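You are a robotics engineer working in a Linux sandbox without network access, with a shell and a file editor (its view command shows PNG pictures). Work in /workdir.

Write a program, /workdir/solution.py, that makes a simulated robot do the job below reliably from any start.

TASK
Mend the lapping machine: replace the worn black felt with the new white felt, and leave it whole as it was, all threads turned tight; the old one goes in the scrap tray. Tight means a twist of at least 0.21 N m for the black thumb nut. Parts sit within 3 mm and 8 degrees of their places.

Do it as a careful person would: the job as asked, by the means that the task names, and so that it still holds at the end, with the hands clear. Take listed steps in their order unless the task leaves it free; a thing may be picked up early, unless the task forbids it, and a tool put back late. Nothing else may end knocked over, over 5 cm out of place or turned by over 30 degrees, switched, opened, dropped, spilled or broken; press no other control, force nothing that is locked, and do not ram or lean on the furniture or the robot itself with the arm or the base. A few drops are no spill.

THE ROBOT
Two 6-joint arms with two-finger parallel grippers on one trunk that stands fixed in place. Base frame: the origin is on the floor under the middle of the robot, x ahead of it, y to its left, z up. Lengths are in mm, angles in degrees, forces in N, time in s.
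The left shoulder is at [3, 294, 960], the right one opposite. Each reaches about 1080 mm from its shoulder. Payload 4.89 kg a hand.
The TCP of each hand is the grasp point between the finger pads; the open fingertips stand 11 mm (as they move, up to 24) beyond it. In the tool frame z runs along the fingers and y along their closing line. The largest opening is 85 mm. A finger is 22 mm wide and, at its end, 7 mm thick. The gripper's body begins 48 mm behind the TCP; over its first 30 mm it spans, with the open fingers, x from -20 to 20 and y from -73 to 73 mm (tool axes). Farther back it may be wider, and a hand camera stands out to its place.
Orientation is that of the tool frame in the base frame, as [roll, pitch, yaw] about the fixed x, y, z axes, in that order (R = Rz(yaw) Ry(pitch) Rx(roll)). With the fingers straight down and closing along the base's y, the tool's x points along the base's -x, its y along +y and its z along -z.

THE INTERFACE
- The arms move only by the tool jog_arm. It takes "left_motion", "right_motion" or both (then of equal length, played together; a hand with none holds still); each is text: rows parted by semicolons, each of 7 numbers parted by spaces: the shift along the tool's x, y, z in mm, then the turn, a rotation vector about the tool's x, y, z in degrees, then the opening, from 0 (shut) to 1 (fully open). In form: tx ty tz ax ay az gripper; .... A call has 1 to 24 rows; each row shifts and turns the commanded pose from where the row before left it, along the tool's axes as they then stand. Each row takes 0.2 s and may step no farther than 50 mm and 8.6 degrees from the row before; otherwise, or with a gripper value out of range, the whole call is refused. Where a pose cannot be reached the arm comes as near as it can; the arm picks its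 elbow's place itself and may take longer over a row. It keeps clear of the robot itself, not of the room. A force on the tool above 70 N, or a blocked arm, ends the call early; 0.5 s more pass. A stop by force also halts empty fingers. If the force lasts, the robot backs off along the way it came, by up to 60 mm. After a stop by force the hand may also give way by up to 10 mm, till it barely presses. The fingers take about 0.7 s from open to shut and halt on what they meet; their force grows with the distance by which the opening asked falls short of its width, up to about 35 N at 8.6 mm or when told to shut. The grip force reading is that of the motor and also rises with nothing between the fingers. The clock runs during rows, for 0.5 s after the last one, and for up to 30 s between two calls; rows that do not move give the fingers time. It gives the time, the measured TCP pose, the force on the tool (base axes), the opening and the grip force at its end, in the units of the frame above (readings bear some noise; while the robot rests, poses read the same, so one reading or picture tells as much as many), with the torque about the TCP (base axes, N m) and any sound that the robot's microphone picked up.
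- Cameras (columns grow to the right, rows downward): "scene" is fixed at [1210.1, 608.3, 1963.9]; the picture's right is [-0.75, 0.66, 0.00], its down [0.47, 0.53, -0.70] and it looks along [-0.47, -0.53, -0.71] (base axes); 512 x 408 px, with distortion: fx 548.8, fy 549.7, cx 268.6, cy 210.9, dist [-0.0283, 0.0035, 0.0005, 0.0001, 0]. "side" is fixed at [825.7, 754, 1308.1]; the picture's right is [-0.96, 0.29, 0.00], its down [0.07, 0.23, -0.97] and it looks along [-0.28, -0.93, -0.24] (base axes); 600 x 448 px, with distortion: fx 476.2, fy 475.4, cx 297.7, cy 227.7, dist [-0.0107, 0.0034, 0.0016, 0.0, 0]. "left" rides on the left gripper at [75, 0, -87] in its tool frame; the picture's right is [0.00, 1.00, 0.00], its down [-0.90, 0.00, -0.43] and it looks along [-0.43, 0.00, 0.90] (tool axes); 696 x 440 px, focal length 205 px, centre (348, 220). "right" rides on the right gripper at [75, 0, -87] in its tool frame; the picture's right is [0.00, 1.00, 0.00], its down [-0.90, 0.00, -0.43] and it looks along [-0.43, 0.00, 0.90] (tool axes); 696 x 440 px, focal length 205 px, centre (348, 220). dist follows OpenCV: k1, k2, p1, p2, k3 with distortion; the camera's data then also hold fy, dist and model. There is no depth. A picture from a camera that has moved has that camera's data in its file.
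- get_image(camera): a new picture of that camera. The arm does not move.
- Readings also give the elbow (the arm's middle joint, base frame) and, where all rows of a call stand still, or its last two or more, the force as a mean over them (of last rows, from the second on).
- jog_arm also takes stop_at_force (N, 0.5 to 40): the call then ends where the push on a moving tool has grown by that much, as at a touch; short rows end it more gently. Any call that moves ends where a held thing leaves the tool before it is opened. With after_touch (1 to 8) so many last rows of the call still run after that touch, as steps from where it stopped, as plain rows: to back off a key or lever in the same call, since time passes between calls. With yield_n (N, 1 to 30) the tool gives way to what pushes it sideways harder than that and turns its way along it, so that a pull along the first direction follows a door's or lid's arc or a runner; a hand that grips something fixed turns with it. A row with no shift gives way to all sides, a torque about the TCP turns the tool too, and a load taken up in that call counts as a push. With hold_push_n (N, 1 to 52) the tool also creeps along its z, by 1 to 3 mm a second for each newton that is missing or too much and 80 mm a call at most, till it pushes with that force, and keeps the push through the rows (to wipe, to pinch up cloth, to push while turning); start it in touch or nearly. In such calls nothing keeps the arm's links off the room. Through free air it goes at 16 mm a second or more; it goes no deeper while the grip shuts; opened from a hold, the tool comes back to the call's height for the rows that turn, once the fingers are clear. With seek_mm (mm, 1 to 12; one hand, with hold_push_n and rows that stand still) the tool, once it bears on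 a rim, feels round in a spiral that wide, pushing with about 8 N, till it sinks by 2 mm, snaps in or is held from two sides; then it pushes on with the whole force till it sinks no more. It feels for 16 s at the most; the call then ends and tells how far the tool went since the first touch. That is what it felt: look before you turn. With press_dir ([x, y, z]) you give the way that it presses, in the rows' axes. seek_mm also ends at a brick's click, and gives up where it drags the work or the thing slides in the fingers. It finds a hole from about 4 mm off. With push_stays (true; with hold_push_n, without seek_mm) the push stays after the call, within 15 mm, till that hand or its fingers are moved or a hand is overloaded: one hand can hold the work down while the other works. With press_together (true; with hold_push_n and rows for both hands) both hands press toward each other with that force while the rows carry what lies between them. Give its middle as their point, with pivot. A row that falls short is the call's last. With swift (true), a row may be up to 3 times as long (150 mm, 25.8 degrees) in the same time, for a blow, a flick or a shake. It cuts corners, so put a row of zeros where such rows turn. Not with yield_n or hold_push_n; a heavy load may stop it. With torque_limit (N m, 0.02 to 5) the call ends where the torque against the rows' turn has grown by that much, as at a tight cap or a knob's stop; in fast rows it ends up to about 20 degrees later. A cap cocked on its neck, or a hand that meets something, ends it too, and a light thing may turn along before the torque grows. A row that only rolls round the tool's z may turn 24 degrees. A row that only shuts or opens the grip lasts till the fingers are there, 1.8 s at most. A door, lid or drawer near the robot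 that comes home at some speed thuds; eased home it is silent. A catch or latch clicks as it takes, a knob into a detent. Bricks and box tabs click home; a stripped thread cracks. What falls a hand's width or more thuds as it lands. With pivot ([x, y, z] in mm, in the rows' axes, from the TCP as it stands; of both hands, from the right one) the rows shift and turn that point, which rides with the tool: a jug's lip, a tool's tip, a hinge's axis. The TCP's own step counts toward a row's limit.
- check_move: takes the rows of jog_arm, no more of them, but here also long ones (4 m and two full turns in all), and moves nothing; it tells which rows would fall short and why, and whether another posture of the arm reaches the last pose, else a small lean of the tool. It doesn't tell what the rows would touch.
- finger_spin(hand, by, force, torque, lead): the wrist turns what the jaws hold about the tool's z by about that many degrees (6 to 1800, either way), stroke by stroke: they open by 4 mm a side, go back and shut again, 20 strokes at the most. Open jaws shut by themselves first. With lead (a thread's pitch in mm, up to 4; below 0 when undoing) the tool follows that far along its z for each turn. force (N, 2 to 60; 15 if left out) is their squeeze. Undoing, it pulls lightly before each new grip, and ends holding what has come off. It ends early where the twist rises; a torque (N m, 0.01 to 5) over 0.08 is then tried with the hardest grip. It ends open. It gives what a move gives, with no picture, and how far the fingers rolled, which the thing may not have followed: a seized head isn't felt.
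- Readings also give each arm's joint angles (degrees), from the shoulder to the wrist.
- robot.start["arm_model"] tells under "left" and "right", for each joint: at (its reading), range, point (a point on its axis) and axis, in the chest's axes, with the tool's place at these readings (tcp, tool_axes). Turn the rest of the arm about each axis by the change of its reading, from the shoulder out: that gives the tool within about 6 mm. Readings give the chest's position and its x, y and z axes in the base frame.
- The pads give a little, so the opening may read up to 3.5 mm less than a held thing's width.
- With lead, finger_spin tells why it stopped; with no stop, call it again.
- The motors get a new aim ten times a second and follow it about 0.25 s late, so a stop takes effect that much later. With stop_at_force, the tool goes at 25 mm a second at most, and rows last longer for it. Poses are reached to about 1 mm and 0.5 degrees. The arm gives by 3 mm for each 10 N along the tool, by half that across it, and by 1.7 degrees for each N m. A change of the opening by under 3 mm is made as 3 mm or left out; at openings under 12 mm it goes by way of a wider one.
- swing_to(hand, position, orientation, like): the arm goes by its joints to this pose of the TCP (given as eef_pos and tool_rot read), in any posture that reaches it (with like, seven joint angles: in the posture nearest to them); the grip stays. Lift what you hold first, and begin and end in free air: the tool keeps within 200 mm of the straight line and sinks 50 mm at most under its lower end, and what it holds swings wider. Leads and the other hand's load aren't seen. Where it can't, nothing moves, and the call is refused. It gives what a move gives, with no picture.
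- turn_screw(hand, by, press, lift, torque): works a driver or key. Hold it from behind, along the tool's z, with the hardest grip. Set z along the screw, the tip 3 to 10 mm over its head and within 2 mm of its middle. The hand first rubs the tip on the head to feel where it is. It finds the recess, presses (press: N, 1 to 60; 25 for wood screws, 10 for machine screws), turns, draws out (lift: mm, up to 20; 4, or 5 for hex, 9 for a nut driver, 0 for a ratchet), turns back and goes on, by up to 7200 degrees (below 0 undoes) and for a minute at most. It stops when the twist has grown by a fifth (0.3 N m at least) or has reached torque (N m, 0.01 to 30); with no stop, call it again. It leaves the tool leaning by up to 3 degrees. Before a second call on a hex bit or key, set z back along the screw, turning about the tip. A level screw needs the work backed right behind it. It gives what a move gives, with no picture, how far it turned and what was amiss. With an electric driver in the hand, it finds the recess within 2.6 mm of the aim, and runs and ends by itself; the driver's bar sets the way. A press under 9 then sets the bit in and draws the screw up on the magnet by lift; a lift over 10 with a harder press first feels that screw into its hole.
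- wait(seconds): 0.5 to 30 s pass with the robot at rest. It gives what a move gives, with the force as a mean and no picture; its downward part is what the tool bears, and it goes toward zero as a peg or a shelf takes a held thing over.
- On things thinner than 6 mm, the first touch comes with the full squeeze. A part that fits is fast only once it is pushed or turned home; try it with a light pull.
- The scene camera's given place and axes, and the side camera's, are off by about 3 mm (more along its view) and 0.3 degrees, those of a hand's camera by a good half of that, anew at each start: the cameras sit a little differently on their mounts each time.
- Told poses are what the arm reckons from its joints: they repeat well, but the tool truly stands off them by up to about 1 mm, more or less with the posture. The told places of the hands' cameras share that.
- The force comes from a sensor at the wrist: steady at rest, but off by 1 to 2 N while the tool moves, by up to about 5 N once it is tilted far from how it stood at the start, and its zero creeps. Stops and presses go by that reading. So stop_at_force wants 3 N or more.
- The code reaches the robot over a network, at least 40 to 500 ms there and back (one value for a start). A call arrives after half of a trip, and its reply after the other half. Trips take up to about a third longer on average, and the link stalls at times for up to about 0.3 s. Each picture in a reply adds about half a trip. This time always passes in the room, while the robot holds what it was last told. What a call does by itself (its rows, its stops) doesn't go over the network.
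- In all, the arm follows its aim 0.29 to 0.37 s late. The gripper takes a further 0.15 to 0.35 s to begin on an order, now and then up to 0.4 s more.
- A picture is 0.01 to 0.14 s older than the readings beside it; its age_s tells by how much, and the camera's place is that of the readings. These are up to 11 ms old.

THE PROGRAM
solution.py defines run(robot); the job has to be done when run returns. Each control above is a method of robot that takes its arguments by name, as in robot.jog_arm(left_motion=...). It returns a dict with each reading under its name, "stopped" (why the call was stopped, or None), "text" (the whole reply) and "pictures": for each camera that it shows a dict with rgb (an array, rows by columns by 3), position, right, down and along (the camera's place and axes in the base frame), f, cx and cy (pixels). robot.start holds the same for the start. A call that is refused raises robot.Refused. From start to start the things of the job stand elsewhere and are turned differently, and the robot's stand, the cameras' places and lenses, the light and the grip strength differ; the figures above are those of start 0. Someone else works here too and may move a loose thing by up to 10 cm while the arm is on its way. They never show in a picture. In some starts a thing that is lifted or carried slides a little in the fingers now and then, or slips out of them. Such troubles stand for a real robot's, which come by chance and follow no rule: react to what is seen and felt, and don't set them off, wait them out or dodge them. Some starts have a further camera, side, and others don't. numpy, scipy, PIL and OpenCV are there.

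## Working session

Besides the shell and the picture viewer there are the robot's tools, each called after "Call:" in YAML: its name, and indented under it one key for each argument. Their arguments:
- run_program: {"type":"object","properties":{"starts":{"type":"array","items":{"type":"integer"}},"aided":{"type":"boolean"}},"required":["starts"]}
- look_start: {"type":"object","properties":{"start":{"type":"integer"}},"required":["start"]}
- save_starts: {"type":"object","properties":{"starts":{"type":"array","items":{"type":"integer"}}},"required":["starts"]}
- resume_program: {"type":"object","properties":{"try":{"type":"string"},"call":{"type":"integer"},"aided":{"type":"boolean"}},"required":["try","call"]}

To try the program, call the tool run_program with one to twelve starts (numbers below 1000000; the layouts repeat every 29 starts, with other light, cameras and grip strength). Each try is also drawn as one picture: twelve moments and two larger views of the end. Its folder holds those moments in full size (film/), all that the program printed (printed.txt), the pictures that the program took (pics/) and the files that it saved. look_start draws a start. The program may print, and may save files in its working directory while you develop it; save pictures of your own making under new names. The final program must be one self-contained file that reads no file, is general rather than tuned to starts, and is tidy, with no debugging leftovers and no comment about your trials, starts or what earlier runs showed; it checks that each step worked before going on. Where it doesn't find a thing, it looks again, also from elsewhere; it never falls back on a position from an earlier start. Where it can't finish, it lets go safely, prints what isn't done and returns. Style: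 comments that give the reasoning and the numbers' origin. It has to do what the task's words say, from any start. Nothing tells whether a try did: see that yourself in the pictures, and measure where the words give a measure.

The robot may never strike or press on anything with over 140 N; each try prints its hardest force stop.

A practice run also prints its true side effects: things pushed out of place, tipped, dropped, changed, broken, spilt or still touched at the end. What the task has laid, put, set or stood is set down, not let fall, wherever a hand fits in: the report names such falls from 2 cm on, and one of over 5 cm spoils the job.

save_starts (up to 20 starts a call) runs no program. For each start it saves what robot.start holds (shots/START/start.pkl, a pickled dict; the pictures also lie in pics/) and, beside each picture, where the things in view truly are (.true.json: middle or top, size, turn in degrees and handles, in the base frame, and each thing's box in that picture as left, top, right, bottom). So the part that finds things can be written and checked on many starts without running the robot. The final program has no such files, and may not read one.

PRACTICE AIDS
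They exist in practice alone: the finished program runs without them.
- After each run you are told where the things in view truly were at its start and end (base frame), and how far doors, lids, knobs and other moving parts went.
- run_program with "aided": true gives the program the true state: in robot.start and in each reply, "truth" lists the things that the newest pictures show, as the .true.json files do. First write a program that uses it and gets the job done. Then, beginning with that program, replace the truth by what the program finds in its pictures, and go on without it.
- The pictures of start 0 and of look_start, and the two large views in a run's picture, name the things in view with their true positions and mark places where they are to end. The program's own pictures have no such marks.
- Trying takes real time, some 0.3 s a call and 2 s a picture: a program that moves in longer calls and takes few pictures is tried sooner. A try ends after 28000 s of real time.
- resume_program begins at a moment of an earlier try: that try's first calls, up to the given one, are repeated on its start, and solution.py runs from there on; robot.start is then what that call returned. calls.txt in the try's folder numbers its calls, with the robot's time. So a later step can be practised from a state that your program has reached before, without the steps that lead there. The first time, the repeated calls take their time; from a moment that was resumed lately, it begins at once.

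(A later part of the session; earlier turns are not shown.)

Call:
run_program:
  starts: [58,59,60,61,63,64,65,67,71,73,75,77]
  aided: true

```text
start 58: the program ran to its end; ended at 684 s after 314 calls; force stops 0; side effects: none; picture: runs/032_start58/film.png
truly, at the start (base frame, mm): lapping machine middle [814.0, -178.0, 1022.0], turned -123.0 degrees; white felt middle [804.0, -47.0, 947.0], turned -108.0 degrees; brass spacer middle [814.0, -178.0, 1044.0], turned -123.0 degrees; yellow cotton mop middle [814.0, -178.0, 1059.0], turned -123.0 degrees; clamp flange middle [814.0, -178.0, 1071.0], turned -123.0 degrees; black thumb nut middle [814.0, -178.0, 1083.0], turned -123.0 degrees; red spindle cap middle [814.0, -178.0, 1104.0], turned -123.0 degrees; worn black felt middle [814.0, -178.0, 1029.0], turned -123.0 degrees; scrap tray top [810.0, 144.0, 944.0], turned -114.0 degrees
truly, at the end (base frame, mm): lapping machine middle [814.0, -178.0, 1022.0], turned -123.0 degrees; white felt middle [815.0, -178.0, 1029.0], turned -57.0 degrees; brass spacer middle [814.0, -178.0, 1044.0], turned -117.0 degrees; yellow cotton mop middle [815.0, -178.0, 1059.0], turned -123.0 degrees; clamp flange middle [814.0, -178.0, 1071.0], turned -125.0 degrees; black thumb nut middle [814.0, -178.0, 1083.0], turned 141.0 degrees; red spindle cap middle [814.0, -178.0, 1104.0], turned -123.0 degrees; worn black felt middle [813.0, 144.0, 951.0], turned -113.0 degrees; scrap tray top [810.0, 145.0, 944.0], turned -114.0 degrees; scrap tray middle [810.0, 145.0, 952.0], turned -114.0 degrees; bench scale tare button middle [984.0, -40.0, 959.0], slid to -0.0 (shut 0.0, open 2.0); bench scale middle [1070.0, 15.0, 949.0], turned -90.0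 degrees; ink pad middle [1035.0, 163.0, 948.0], turned -90.0 degrees; polishing cloth middle [1058.0, -197.0, 941.0], its own corners [[958.0, -93.0, 941.0], [952.0, -291.0, 941.0], [1151.0, -297.0, 941.0], [1157.0, -100.0, 941.0]], 100% lying open; tan leather gift tag middle [975.0, 265.0, 941.0], turned -90.0 degrees
truly, parts that move: bench scale tare button slides from 0 (shut) to 2 (open) mm: -0 at the start, -0 to -0 on the way, -0 at the end
calls 314

start 59: the program ran to its end; ended at 589 s after 309 calls; force stops 0; side effects: none; picture: runs/032_start59/film.png
truly, at the start (base frame, mm): lapping machine middle [700.0, -189.0, 1022.0], turned -120.0 degrees; white felt middle [693.0, -40.0, 947.0], turned -99.0 degrees; brass spacer middle [700.0, -189.0, 1044.0], turned -120.0 degrees; yellow cotton mop middle [700.0, -189.0, 1059.0], turned -120.0 degrees; clamp flange middle [700.0, -189.0, 1071.0], turned -120.0 degrees; black thumb nut middle [700.0, -189.0, 1083.0], turned -120.0 degrees; red spindle cap middle [700.0, -189.0, 1104.0], turned -120.0 degrees; worn black felt middle [700.0, -189.0, 1029.0], turned -120.0 degrees; scrap tray top [655.0, 132.0, 944.0], turned -80.0 degrees
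truly, at the end (base frame, mm): lapping machine middle [700.0, -189.0, 1022.0], turned -120.0 degrees; white felt middle [700.0, -188.0, 1029.0], turned -67.0 degrees; brass spacer middle [700.0, -189.0, 1044.0], turned -119.0 degrees; yellow cotton mop middle [700.0, -189.0, 1059.0], turned -120.0 degrees; clamp flange middle [699.0, -189.0, 1071.0], turned -122.0 degrees; black thumb nut middle [700.0, -189.0, 1083.0], turned 142.0 degrees; red spindle cap middle [700.0, -189.0, 1104.0], turned -119.0 degrees; worn black felt middle [656.0, 131.0, 951.0], turned -72.0 degrees; scrap tray top [655.0, 132.0, 944.0], turned -80.0 degrees; bench scale tare button middle [834.0, -40.0, 959.0], slid to -0.0 (shut 0.0, open 2.0); scrap tray middle [655.0, 132.0, 952.0], turned -80.0 degrees; bench scale middle [920.0, 15.0, 949.0], turned -90.0 degrees; polishing cloth middle [908.0, -197.0, 941.0], its own corners [[808.0, -93.0, 941.0], [802.0, -291.0, 941.0], [1001.0, -297.0, 941.0], [1007.0, -100.0, 941.0]], 100% lying open; ink pad middle [885.0, 163.0, 948.0], turned -90.0 degrees; tan leather gift tag middle [825.0, 265.0, 941.0], turned -90.0 degrees
truly, parts that move: bench scale tare button slides from 0 (shut) to 2 (open) mm: -0 at the start, -0 to -0 on the way, -0 at the end
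calls 309

start 60: the program ran to its end; ended at 709 s after 307 calls; force stops 0; side effects: none; picture: runs/032_start60/film.png
truly, at the start (base frame, mm): lapping machine middle [665.0, -58.0, 1022.0], turned -107.0 degrees; white felt middle [685.0, 72.0, 947.0], turned -98.0 degrees; brass spacer middle [665.0, -58.0, 1044.0], turned -107.0 degrees; yellow cotton mop middle [665.0, -58.0, 1059.0], turned -107.0 degrees; clamp flange middle [665.0, -58.0, 1071.0], turned -107.0 degrees; black thumb nut middle [665.0, -58.0, 1083.0], turned -107.0 degrees; red spindle cap middle [665.0, -58.0, 1104.0], turned -107.0 degrees; worn black felt middle [665.0, -58.0, 1029.0], turned -107.0 degrees; scrap tray top [725.0, 196.0, 944.0], turned -84.0 degrees
truly, at the end (base frame, mm): lapping machine middle [665.0, -58.0, 1022.0], turned -107.0 degrees; white felt middle [666.0, -58.0, 1029.0], turned -32.0 degrees; brass spacer middle [665.0, -57.0, 1044.0], turned -107.0 degrees; yellow cotton mop middle [665.0, -58.0, 1059.0], turned -107.0 degrees; clamp flange middle [665.0, -58.0, 1071.0], turned -107.0 degrees; black thumb nut middle [665.0, -58.0, 1083.0], turned 151.0 degrees; red spindle cap middle [665.0, -58.0, 1104.0], turned -109.0 degrees; worn black felt middle [728.0, 198.0, 951.0], turned -123.0 degrees; scrap tray top [725.0, 196.0, 944.0], turned -84.0 degrees; scrap tray middle [725.0, 196.0, 952.0], turned -84.0 degrees; bench scale tare button middle [834.0, 60.0, 959.0], slid to -0.0 (shut 0.0, open 2.0); bench scale middle [920.0, 115.0, 949.0], turned -90.0 degrees; ink pad middle [885.0, 263.0, 948.0], turned -90.0 degrees; polishing cloth middle [908.0, -97.0, 941.0], its own corners [[808.0, 7.0, 941.0], [802.0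, -191.0, 941.0], [1001.0, -197.0, 941.0], [1007.0, 0.0, 941.0]], 100% lying open; tan leather gift tag middle [825.0, 365.0, 941.0], turned -90.0 degrees
truly, parts that move: bench scale tare button slides from 0 (shut) to 2 (open) mm: -0 at the start, -0 to -0 on the way, -0 at the end
solution.py:74: RuntimeWarning: invalid value encountered in divide
  return v / np.linalg.norm(v, axis=-1, keepdims=True)
calls 307

start 61: the program ran to its end; ended at 580 s after 311 calls; force stops 0; side effects: none; picture: runs/032_start61/film.png
truly, at the start (base frame, mm): lapping machine middle [832.0, -235.0, 1022.0], turned -72.0 degrees; white felt middle [806.0, -46.0, 947.0], turned -83.0 degrees; brass spacer middle [832.0, -235.0, 1044.0], turned -72.0 degrees; yellow cotton mop middle [832.0, -235.0, 1059.0], turned -72.0 degrees; clamp flange middle [832.0, -235.0, 1071.0], turned -72.0 degrees; black thumb nut middle [832.0, -235.0, 1083.0], turned -72.0 degrees; red spindle cap middle [832.0, -235.0, 1104.0], turned -72.0 degrees; worn black felt middle [832.0, -235.0, 1029.0], turned -72.0 degrees; scrap tray top [760.0, 87.0, 944.0], turned -92.0 degrees
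truly, at the end (base frame, mm): lapping machine middle [832.0, -235.0, 1022.0], turned -72.0 degrees; white felt middle [831.0, -235.0, 1029.0], turned -97.0 degrees; brass spacer middle [832.0, -234.0, 1044.0], turned -76.0 degrees; yellow cotton mop middle [831.0, -234.0, 1059.0], turned -69.0 degrees; clamp flange middle [831.0, -234.0, 1071.0], turned -74.0 degrees; black thumb nut middle [832.0, -235.0, 1083.0], turned -175.0 degrees; red spindle cap middle [832.0, -235.0, 1104.0], turned -76.0 degrees; worn black felt middle [762.0, 90.0, 951.0], turned -30.0 degrees; scrap tray top [760.0, 87.0, 944.0], turned -92.0 degrees; scrap tray middle [760.0, 87.0, 952.0], turned -92.0 degrees; bench scale tare button middle [984.0, -40.0, 959.0], slid to -0.0 (shut 0.0, open 2.0); bench scale middle [1070.0, 15.0, 949.0], turned -90.0 degrees; polishing cloth middle [1058.0, -197.0, 941.0], its own corners [[958.0, -93.0, 941.0], [952.0, -291.0, 941.0], [1151.0, -297.0, 941.0], [1157.0, -100.0, 941.0]], 100% lying open; ink pad middle [1035.0, 163.0, 948.0], turned -90.0 degrees
truly, parts that move: bench scale tare button slides from 0 (shut) to 2 (open) mm: -0 at the start, -0 to -0 on the way, -0 at the end
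calls 311

start 63: the program ran to its end; ended at 588 s after 304 calls; force stops 0; side effects: none; picture: runs/032_start63/film.png
truly, at the start (base frame, mm): lapping machine middle [786.0, -173.0, 1022.0], turned -118.0 degrees; white felt middle [759.0, 14.0, 947.0], turned -99.0 degrees; brass spacer middle [786.0, -173.0, 1044.0], turned -118.0 degrees; yellow cotton mop middle [786.0, -173.0, 1059.0], turned -118.0 degrees; clamp flange middle [786.0, -173.0, 1071.0], turned -118.0 degrees; black thumb nut middle [786.0, -173.0, 1083.0], turned -118.0 degrees; red spindle cap middle [786.0, -173.0, 1104.0], turned -118.0 degrees; worn black felt middle [786.0, -173.0, 1029.0], turned -118.0 degrees; scrap tray top [806.0, 140.0, 944.0], turned -114.0 degrees
truly, at the end (base frame, mm): lapping machine middle [786.0, -173.0, 1022.0], turned -118.0 degrees; white felt middle [786.0, -173.0, 1029.0], turned -107.0 degrees; brass spacer middle [786.0, -173.0, 1044.0], turned -118.0 degrees; yellow cotton mop middle [786.0, -173.0, 1059.0], turned -118.0 degrees; clamp flange middle [786.0, -173.0, 1071.0], turned -118.0 degrees; black thumb nut middle [786.0, -173.0, 1083.0], turned 138.0 degrees; red spindle cap middle [786.0, -173.0, 1104.0], turned -73.0 degrees; worn black felt middle [807.0, 140.0, 951.0], turned -108.0 degrees; scrap tray top [806.0, 140.0, 944.0], turned -114.0 degrees; scrap tray middle [806.0, 140.0, 952.0], turned -114.0 degrees; bench scale tare button middle [984.0, 10.0, 959.0], slid to -0.0 (shut 0.0, open 2.0); bench scale middle [1070.0, 65.0, 949.0], turned -90.0 degrees; polishing cloth middle [1058.0, -147.0, 941.0], its own corners [[958.0, -43.0, 941.0], [952.0, -241.0, 941.0], [1151.0, -247.0,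 941.0], [1157.0, -50.0, 941.0]], 100% lying open; ink pad middle [1035.0, 213.0, 948.0], turned -90.0 degrees
truly, parts that move: bench scale tare button slides from 0 (shut) to 2 (open) mm: -0 at the start, -0 to -0 on the way, -0 at the end; top drawer slides from 0 (shut) to 475 (open) mm: 0 at the start, 0 to 0 on the way, 0 at the end
calls 304

start 64: the program ran to its end; ended at 610 s after 309 calls; force stops 0; side effects: none; picture: runs/032_start64/film.png
truly, at the start (base frame, mm): lapping machine middle [812.0, -168.0, 1022.0], turned -65.0 degrees; white felt middle [724.0, 9.0, 947.0], turned -81.0 degrees; brass spacer middle [812.0, -168.0, 1044.0], turned -65.0 degrees; yellow cotton mop middle [812.0, -168.0, 1059.0], turned -65.0 degrees; clamp flange middle [812.0, -168.0, 1071.0], turned -65.0 degrees; black thumb nut middle [812.0, -168.0, 1083.0], turned -65.0 degrees; red spindle cap middle [812.0, -168.0, 1104.0], turned -65.0 degrees; worn black felt middle [812.0, -168.0, 1029.0], turned -65.0 degrees; scrap tray top [749.0, 158.0, 944.0], turned -84.0 degrees
truly, at the end (base frame, mm): lapping machine middle [812.0, -168.0, 1022.0], turned -65.0 degrees; white felt middle [811.0, -168.0, 1029.0], turned -95.0 degrees; brass spacer middle [812.0, -168.0, 1044.0], turned -66.0 degrees; yellow cotton mop middle [812.0, -168.0, 1059.0], turned 113.0 degrees; clamp flange middle [811.0, -168.0, 1071.0], turned -66.0 degrees; black thumb nut middle [812.0, -168.0, 1083.0], turned -165.0 degrees; red spindle cap middle [812.0, -168.0, 1104.0], turned -65.0 degrees; worn black felt middle [749.0, 156.0, 951.0], turned -22.0 degrees; scrap tray top [749.0, 158.0, 944.0], turned -84.0 degrees; scrap tray middle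 [749.0, 158.0, 952.0], turned -84.0 degrees; bench scale tare button middle [934.0, 10.0, 959.0], slid to -0.0 (shut 0.0, open 2.0); bench scale middle [1020.0, 65.0, 949.0], turned -90.0 degrees; polishing cloth middle [1008.0, -147.0, 941.0], its own corners [[908.0, -43.0, 941.0], [902.0, -241.0, 941.0], [1101.0, -247.0, 941.0], [1107.0, -50.0, 941.0]], 100% lying open; ink pad middle [985.0, 213.0, 948.0], turned -90.0 degrees; tan leather gift tag middle [925.0, 315.0, 941.0], turned -90.0 degrees
truly, parts that move: bench scale tare button slides from 0 (shut) to 2 (open) mm: -0 at the start, -0 to -0 on the way, -0 at the end
calls 309

start 65: the program ran to its end; ended at 593 s after 304 calls; force stops 0; side effects: none; picture: runs/032_start65/film.png
truly, at the start (base frame, mm): lapping machine middle [635.0, -202.0, 1022.0], turned -100.0 degrees; white felt middle [656.0, 7.0, 947.0], turned -92.0 degrees; brass spacer middle [635.0, -202.0, 1044.0], turned -100.0 degrees; yellow cotton mop middle [635.0, -202.0, 1059.0], turned -100.0 degrees; clamp flange middle [635.0, -202.0, 1071.0], turned -100.0 degrees; black thumb nut middle [635.0, -202.0, 1083.0], turned -100.0 degrees; red spindle cap middle [635.0, -202.0, 1104.0], turned -100.0 degrees; worn black felt middle [635.0, -202.0, 1029.0], turned -100.0 degrees; scrap tray top [714.0, 134.0, 944.0], turned 89.0 degrees
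truly, at the end (base frame, mm): lapping machine middle [635.0, -202.0, 1022.0], turned -100.0 degrees; white felt middle [635.0, -202.0, 1029.0], turned -109.0 degrees; brass spacer middle [634.0, -202.0, 1044.0], turned -101.0 degrees; yellow cotton mop middle [634.0, -202.0, 1059.0], turned -100.0 degrees; clamp flange middle [634.0, -202.0, 1071.0], turned -100.0 degrees; black thumb nut middle [635.0, -202.0, 1083.0], turned 160.0 degrees; red spindle cap middle [635.0, -202.0, 1104.0], turned -100.0 degrees; worn black felt middle [719.0, 137.0, 951.0], turned -63.0 degrees; scrap tray top [714.0, 134.0, 944.0], turned 89.0 degrees; scrap tray middle [714.0, 134.0, 952.0], turned 89.0 degrees; bench scale tare button middle [834.0, 10.0, 959.0], slid to -0.0 (shut 0.0, open 2.0); polishing cloth middle [907.0, -147.0, 941.0], its own corners [[808.0, -44.0, 941.0], [802.0, -241.0, 941.0], [1001.0, -247.0, 941.0], [1007.0, -50.0, 941.0]], 100% lying open; bench scale middle [920.0, 65.0, 949.0], turned -90.0 degrees
truly, parts that move: bench scale tare button slides from 0 (shut) to 2 (open) mm: -0 at the start, -0 to -0 on the way, -0 at the end
calls 304

start 67: the program ran to its end; ended at 644 s after 307 calls; force stops 0; side effects: none; picture: runs/032_start67/film.png
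truly, at the start (base frame, mm): lapping machine middle [733.0, -224.0, 1022.0], turned -69.0 degrees; white felt middle [745.0, -40.0, 947.0], turned -90.0 degrees; brass spacer middle [733.0, -224.0, 1044.0], turned -69.0 degrees; yellow cotton mop middle [733.0, -224.0, 1059.0], turned -69.0 degrees; clamp flange middle [733.0, -224.0, 1071.0], turned -69.0 degrees; black thumb nut middle [733.0, -224.0, 1083.0], turned -69.0 degrees; red spindle cap middle [733.0, -224.0, 1104.0], turned -69.0 degrees; worn black felt middle [733.0, -224.0, 1029.0], turned -69.0 degrees; scrap tray top [831.0, -72.0, 944.0], turned -94.0 degrees
truly, at the end (base frame, mm): lapping machine middle [733.0, -224.0, 1022.0], turned -69.0 degrees; white felt middle [733.0, -224.0, 1029.0], turned -95.0 degrees; brass spacer middle [733.0, -224.0, 1044.0], turned -73.0 degrees; yellow cotton mop middle [733.0, -224.0, 1059.0], turned -70.0 degrees; clamp flange middle [733.0, -224.0, 1071.0], turned -70.0 degrees; black thumb nut middle [733.0, -224.0, 1083.0], turned -165.0 degrees; red spindle cap middle [733.0, -224.0, 1104.0], turned -70.0 degrees; worn black felt middle [834.0, -71.0, 951.0], turned -125.0 degrees; scrap tray top [831.0, -72.0, 944.0], turned -94.0 degrees; scrap tray middle [831.0, -72.0, 952.0], turned -94.0 degrees; bench scale tare button middle [934.0, -40.0, 959.0], slid to -0.0 (shut 0.0, open 2.0); polishing cloth middle [1007.0, -197.0, 941.0], its own corners [[908.0, -94.0, 941.0], [902.0, -291.0, 941.0], [1101.0, -297.0, 941.0], [1107.0, -100.0, 941.0]], 100% lying open; bench scale middle [1020.0, 15.0, 949.0], turned -90.0 degrees; ink pad middle [985.0, 163.0, 948.0], turned -90.0 degrees
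truly, parts that move: bench scale tare button slides from 0 (shut) to 2 (open) mm: -0 at the start, -0 to -0 on the way, -0 at the end; second drawer slides from 0 (shut) to 475 (open) mm: 0 at the start, 0 to 0 on the way, 0 at the end
calls 307

start 71: the program ran to its end; ended at 631 s after 311 calls; force stops 0; side effects: none; picture: runs/032_start71/film.png
truly, at the start (base frame, mm): lapping machine middle [710.0, -209.0, 1022.0], turned -71.0 degrees; white felt middle [644.0, -82.0, 947.0], turned -83.0 degrees; brass spacer middle [710.0, -209.0, 1044.0], turned -71.0 degrees; yellow cotton mop middle [710.0, -209.0, 1059.0], turned -71.0 degrees; clamp flange middle [710.0, -209.0, 1071.0], turned -71.0 degrees; black thumb nut middle [710.0, -209.0, 1083.0], turned -71.0 degrees; red spindle cap middle [710.0, -209.0, 1104.0], turned -71.0 degrees; worn black felt middle [710.0, -209.0, 1029.0], turned -71.0 degrees; scrap tray top [647.0, 52.0, 944.0], turned -92.0 degrees; scrap tray middle [647.0, 52.0, 952.0], turned -92.0 degrees
truly, at the end (base frame, mm): lapping machine middle [710.0, -209.0, 1022.0], turned -71.0 degrees; white felt middle [710.0, -209.0, 1029.0], turned -77.0 degrees; brass spacer middle [710.0, -209.0, 1044.0], turned -72.0 degrees; yellow cotton mop middle [709.0, -209.0, 1059.0], turned -72.0 degrees; clamp flange middle [709.0, -209.0, 1071.0], turned -71.0 degrees; black thumb nut middle [710.0, -209.0, 1083.0], turned -172.0 degrees; red spindle cap middle [710.0, -209.0, 1104.0], turned -77.0 degrees; worn black felt middle [648.0, 52.0, 951.0], turned -34.0 degrees; scrap tray top [647.0, 52.0, 944.0], turned -92.0 degrees; scrap tray middle [647.0, 52.0, 952.0], turned -92.0 degrees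; bench scale tare button middle [884.0, -90.0, 959.0], slid to -0.0 (shut 0.0, open 2.0); bench scale middle [970.0, -35.0, 949.0], turned -90.0 degrees; ink pad middle [935.0, 113.0, 948.0], turned -90.0 degrees; polishing cloth middle [958.0, -247.0, 941.0], its own corners [[858.0, -143.0, 941.0], [852.0, -341.0, 941.0], [1051.0, -347.0, 941.0], [1057.0, -150.0, 941.0]], 100% lying open; tan leather gift tag middle [875.0, 215.0, 941.0], turned -90.0 degrees
truly, parts that move: bench scale tare button slides from 0 (shut) to 2 (open) mm: -0 at the start, -0 to -0 on the way, -0 at the end
the yellow cotton mop is not where it was; looking again
calls 311

start 73: the program ran to its end; ended at 725 s after 331 calls; force stops 0; side effects: none; picture: runs/032_start73/film.png
truly, at the start (base frame, mm): lapping machine middle [784.0, -176.0, 1022.0], turned -82.0 degrees; white felt middle [763.0, 19.0, 947.0], turned -96.0 degrees; brass spacer middle [784.0, -176.0, 1044.0], turned -82.0 degrees; yellow cotton mop middle [783.0, -176.0, 1059.0], turned -82.0 degrees; clamp flange middle [784.0, -176.0, 1071.0], turned -82.0 degrees; black thumb nut middle [784.0, -176.0, 1083.0], turned -82.0 degrees; red spindle cap middle [784.0, -176.0, 1104.0], turned -82.0 degrees; worn black felt middle [783.0, -176.0, 1029.0], turned -82.0 degrees; scrap tray top [786.0, 113.0, 944.0], turned 47.0 degrees
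truly, at the end (base frame, mm): lapping machine middle [784.0, -176.0, 1022.0], turned -82.0 degrees; white felt middle [784.0, -176.0, 1029.0], turned -129.0 degrees; brass spacer middle [784.0, -176.0, 1044.0], turned -80.0 degrees; yellow cotton mop middle [784.0, -176.0, 1059.0], turned -83.0 degrees; clamp flange middle [783.0, -177.0, 1071.0], turned -85.0 degrees; black thumb nut middle [784.0, -176.0, 1083.0], turned 160.0 degrees; red spindle cap middle [784.0, -176.0, 1104.0], turned 176.0 degrees; worn black felt middle [784.0, 114.0, 951.0], turned -85.0 degrees; scrap tray top [786.0, 113.0, 944.0], turned 47.0 degrees; scrap tray middle [786.0, 113.0, 952.0], turned 47.0 degrees; bench scale tare button middle [984.0, 10.0, 959.0], slid to -0.0 (shut 0.0, open 2.0); polishing cloth middle [1057.0, -147.0, 941.0], its own corners [[958.0, -44.0, 941.0], [952.0, -241.0, 941.0], [1151.0, -247.0, 941.0], [1157.0, -50.0, 941.0]], 100% lying open; bench scale middle [1070.0, 65.0, 949.0], turned -90.0 degrees; ink pad middle [1035.0, 213.0, 948.0], turned -90.0 degrees
truly, parts that move: bench scale tare button slides from 0 (shut) to 2 (open) mm: -0 at the start, -0 to -0 on the way, -0 at the end
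the red spindle cap is not where it was; looking again
calls 331

start 75: the program ran to its end; ended at 611 s after 308 calls; force stops 0; side effects: none; picture: runs/032_start75/film.png
truly, at the start (base frame, mm): lapping machine middle [789.0, -139.0, 1022.0], turned -101.0 degrees; white felt middle [810.0, 21.0, 947.0], turned -120.0 degrees; brass spacer middle [789.0, -139.0, 1044.0], turned -101.0 degrees; yellow cotton mop middle [789.0, -139.0, 1059.0], turned -101.0 degrees; clamp flange middle [789.0, -139.0, 1071.0], turned -101.0 degrees; black thumb nut middle [789.0, -139.0, 1083.0], turned -101.0 degrees; red spindle cap middle [789.0, -139.0, 1104.0], turned -101.0 degrees; worn black felt middle [789.0, -139.0, 1029.0], turned -101.0 degrees; scrap tray top [787.0, 163.0, 944.0], turned -86.0 degrees
truly, at the end (base frame, mm): lapping machine middle [789.0, -139.0, 1022.0], turned -101.0 degrees; white felt middle [789.0, -139.0, 1029.0], turned -134.0 degrees; brass spacer middle [789.0, -139.0, 1044.0], turned -101.0 degrees; yellow cotton mop middle [788.0, -139.0, 1059.0], turned -101.0 degrees; clamp flange middle [788.0, -139.0, 1071.0], turned -102.0 degrees; black thumb nut middle [789.0, -139.0, 1083.0], turned 164.0 degrees; red spindle cap middle [789.0, -139.0, 1104.0], turned -107.0 degrees; worn black felt middle [788.0, 164.0, 951.0], turned -62.0 degrees; scrap tray top [787.0, 163.0, 944.0], turned -86.0 degrees; scrap tray middle [787.0, 163.0, 952.0], turned -86.0 degrees; bench scale tare button middle [934.0, 10.0, 959.0], slid to -0.0 (shut 0.0, open 2.0); bench scale middle [1020.0, 65.0, 949.0], turned -90.0 degrees; ink pad middle [985.0, 213.0, 948.0], turned -90.0 degrees; polishing cloth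 middle [1008.0, -147.0, 941.0], its own corners [[908.0, -43.0, 941.0], [902.0, -241.0, 941.0], [1101.0, -247.0, 941.0], [1107.0, -50.0, 941.0]], 100% lying open; tan leather gift tag middle [925.0, 315.0, 941.0], turned -90.0 degrees
truly, parts that move: bench scale tare button slides from 0 (shut) to 2 (open) mm: -0 at the start, -0 to -0 on the way, -0 at the end
calls 308

start 77: the program ran to its end; ended at 661 s after 306 calls; force stops 0; side effects: none; picture: runs/032_start77/film.png
truly, at the start (base frame, mm): lapping machine middle [795.0, -148.0, 1022.0], turned -61.0 degrees; white felt middle [757.0, -22.0, 947.0], turned -89.0 degrees; brass spacer middle [795.0, -148.0, 1044.0], turned -61.0 degrees; yellow cotton mop middle [795.0, -148.0, 1059.0], turned -61.0 degrees; clamp flange middle [795.0, -148.0, 1071.0], turned -61.0 degrees; black thumb nut middle [795.0, -148.0, 1083.0], turned -61.0 degrees; red spindle cap middle [795.0, -148.0, 1104.0], turned -61.0 degrees; worn black felt middle [795.0, -148.0, 1029.0], turned -61.0 degrees; scrap tray top [822.0, 159.0, 944.0], turned -119.0 degrees
truly, at the end (base frame, mm): lapping machine middle [795.0, -148.0, 1022.0], turned -61.0 degrees; white felt middle [796.0, -149.0, 1029.0], turned -78.0 degrees; brass spacer middle [795.0, -149.0, 1044.0], turned -63.0 degrees; yellow cotton mop middle [795.0, -149.0, 1059.0], turned -61.0 degrees; clamp flange middle [795.0, -148.0, 1071.0], turned -62.0 degrees; black thumb nut middle [795.0, -148.0, 1083.0], turned -157.0 degrees; red spindle cap middle [795.0, -148.0, 1104.0], turned -67.0 degrees; worn black felt middle [825.0, 159.0, 951.0], turned -58.0 degrees; scrap tray top [822.0, 159.0, 944.0], turned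 -119.0 degrees; scrap tray middle [822.0, 159.0, 952.0], turned -119.0 degrees; bench scale tare button middle [984.0, 10.0, 959.0], slid to -0.0 (shut 0.0, open 2.0); bench scale middle [1070.0, 65.0, 949.0], turned -90.0 degrees; ink pad middle [1035.0, 213.0, 948.0], turned -90.0 degrees; polishing cloth middle [1057.0, -147.0, 941.0], its own corners [[958.0, -44.0, 941.0], [952.0, -241.0, 941.0], [1151.0, -247.0, 941.0], [1157.0, -50.0, 941.0]], 100% lying open
truly, parts that move: bench scale tare button slides from 0 (shut) to 2 (open) mm: -0 at the start, -0 to -0 on the way, -0 at the end
calls 306
```

```bash
cd /workdir && ls && ls src && cat build.sh && wc -l src/*.py && grep -n "def unit" -A6 src/*.py
```

```text
build.sh
dump.py
dv.py
ed.py
exp_cap.py
exp_drop.py
exp_probe.py
exp_tumble.py
exp_tumble2.py
exp_views.py
final_v3.py
lib0.py
mont.py
pics
runs
shots
sol.py
solution.py
src
src_v1
src_v2
src_v3
start0
t1.py
t10.py
t11.py
t12.py
t13.py
t14.py
t15.py
t16.py
t17.py
t18.py
t2.py
t20.py
t21.py
t22.py
t23.py
t24.py
t25.py
t26.py
t27.py
t28.py
t29.py
t3.py
t30.py
t31.py
t32.py
t4.py
t5.py
t6.py
t7.py
t8.py
t9.py
v
vis0.py
a_head.py
b_vision.py
c_plan.py
d_hand.py
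e_job.py
z_dev.py
cd /workdir; cat src/[a-y]_*.py > sol.py
if [ "$1" = dev ]; then cat sol.py src/z_dev.py > solution.py; fi
if [ "$1" = final ]; then cp sol.py solution.py; fi
python3 -c "import sol"
  118 src/a_head.py
  344 src/b_vision.py
  335 src/c_plan.py
  135 src/d_hand.py
  508 src/e_job.py
   81 src/z_dev.py
 1521 total
src/a_head.py:73:def unit(v):
src/a_head.py-74-    return v / np.linalg.norm(v, axis=-1, keepdims=True)
src/a_head.py-75-
src/a_head.py-76-
src/a_head.py-77-def direction(angle):
src/a_head.py-78-    """Level unit vector(s) at that angle from the base's x."""
src/a_head.py-79-    a = np.radians(angle)
```

```bash
cd /workdir && cat runs/032_*/other.txt 2>/dev/null | sed 's/[0-9.]\+/N/g' | sort | uniq -c | sort -rn | head -40; python3 t13.py 032 | tail -30
```

```text
    153 N stopped in row N (right hand): the force on the tool changed by as much as was asked; the commanded pose now lies on the row's line, as far along as the tool got
     16 N stopped in row N (right hand): it sank and bears again, or is held from two sides; the commanded pose is now the measured one
     12 N stopped in row N (right hand): the torque grew by the amount asked; the commanded pose is now the measured one
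     12 N heard: snap
     12 N heard: pop
     10 N the right tool went since the first touch: [N, N, -N]
      3 N the right tool went since the first touch: [N, -N, -N]
      2 N the right tool went since the first touch: [-N, N, -N]
      1 N the right tool went since the first touch: [-N, -N, N]
      1 N the right tool went since the first touch: [-N, -N, -N]
start58   unscrew side 4.4 z -5.1 3.5 free-tries 2 | screw side 2.4 z -3.4 3.3 turned 2155 + 15 Mz 0.34 all side 4.4 z -5.1 3.5
start59   unscrew side 3.7 z -4.9 1.1 free-tries 2 | screw side 4.3 z -0.2 3.7 turned 2154 + 15 Mz 0.35 all side 4.3 z -4.9 3.7
start60   unscrew side 3.7 z -5.0 1.0 free-tries 2 | screw side 2.7 z -1.4 3.6 turned 2162 + 12 Mz 0.33 all side 3.7 z -5.0 3.6
start61   unscrew side 3.8 z -5.9 2.2 free-tries 2 | screw side 3.7 z -0.7 4.2 turned 2160 + 14 Mz 0.36 all side 3.8 z -5.9 4.2
start63   unscrew side 1.9 z -5.3 0.9 free-tries 2 | screw side 2.2 z -0.5 2.9 turned 2166 + 12 Mz 0.41 all side 2.2 z -5.3 2.9
start64   unscrew side 3.1 z -5.1 0.9 free-tries 2 | screw side 3.1 z -0.9 4.5 turned 2151 + 15 Mz 0.34 all side 3.1 z -5.1 4.5
start65   unscrew side 2.7 z -5.5 1.0 free-tries 2 | screw side 3.7 z -0.4 5.2 turned 2162 + 11 Mz 0.34 all side 3.7 z -5.5 5.2
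start67   unscrew side 3.0 z -6.2 0.7 free-tries 2 | screw side 3.8 z -0.5 4.9 turned 2161 + 12 Mz 0.38 all side 3.8 z -6.2 4.9
start71   unscrew side 4.4 z -4.8 0.9 free-tries 2 | screw side 1.9 z -0.1 5.2 turned 2166 + 12 Mz 0.33 all side 4.4 z -4.8 5.2
start73   unscrew side 3.6 z -5.4 0.9 free-tries 2 | screw side 1.8 z -0.7 2.9 turned 2179 + 12 Mz 0.3 all side 4.4 z -5.4 2.9
start75   unscrew side 4.6 z -3.6 1.3 free-tries 2 | screw side 2.7 z -2.7 4.2 turned 2159 + 15 Mz 0.34 all side 4.6 z -3.6 4.2
start77   unscrew side 2.3 z -5.8 1.6 free-tries 2 | screw side 2.3 z -0.2 4.8 turned 2161 + 11 Mz 0.3 all side 2.6 z -5.8 4.8
white [0.47, 0.49, 0.5, 0.51, 0.52, 0.52] 0.6
spacer [0.49, 0.5, 0.52, 0.53, 0.53, 0.54] 0.58
mop [0.0, 0.61, 0.62, 0.63, 0.64, 0.64] 0.71
flange [0.46, 0.47, 0.49, 0.49, 0.49, 0.5] 0.56
nut [0.61, 0.67, 0.67, 0.68, 0.69, 0.69] 0.74
cap [0.0, 0.56, 0.59, 0.6, 0.6, 0.61] 0.66
set cap [0.59, 0.59, 0.6, 0.61, 0.62, 0.63] 0.66
set nut [0.63, 0.67, 0.68, 0.68, 0.69, 0.69] 0.74
set flange [0.45, 0.47, 0.47, 0.48, 0.48, 0.5] 0.56
set mop [0.57, 0.62, 0.63, 0.64, 0.65, 0.65] 0.71
set spacer [0.5, 0.51, 0.52, 0.53, 0.54, 0.55] 0.58
set worn [0.41, 0.43, 0.45, 0.45, 0.47, 0.48] 0.59
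```

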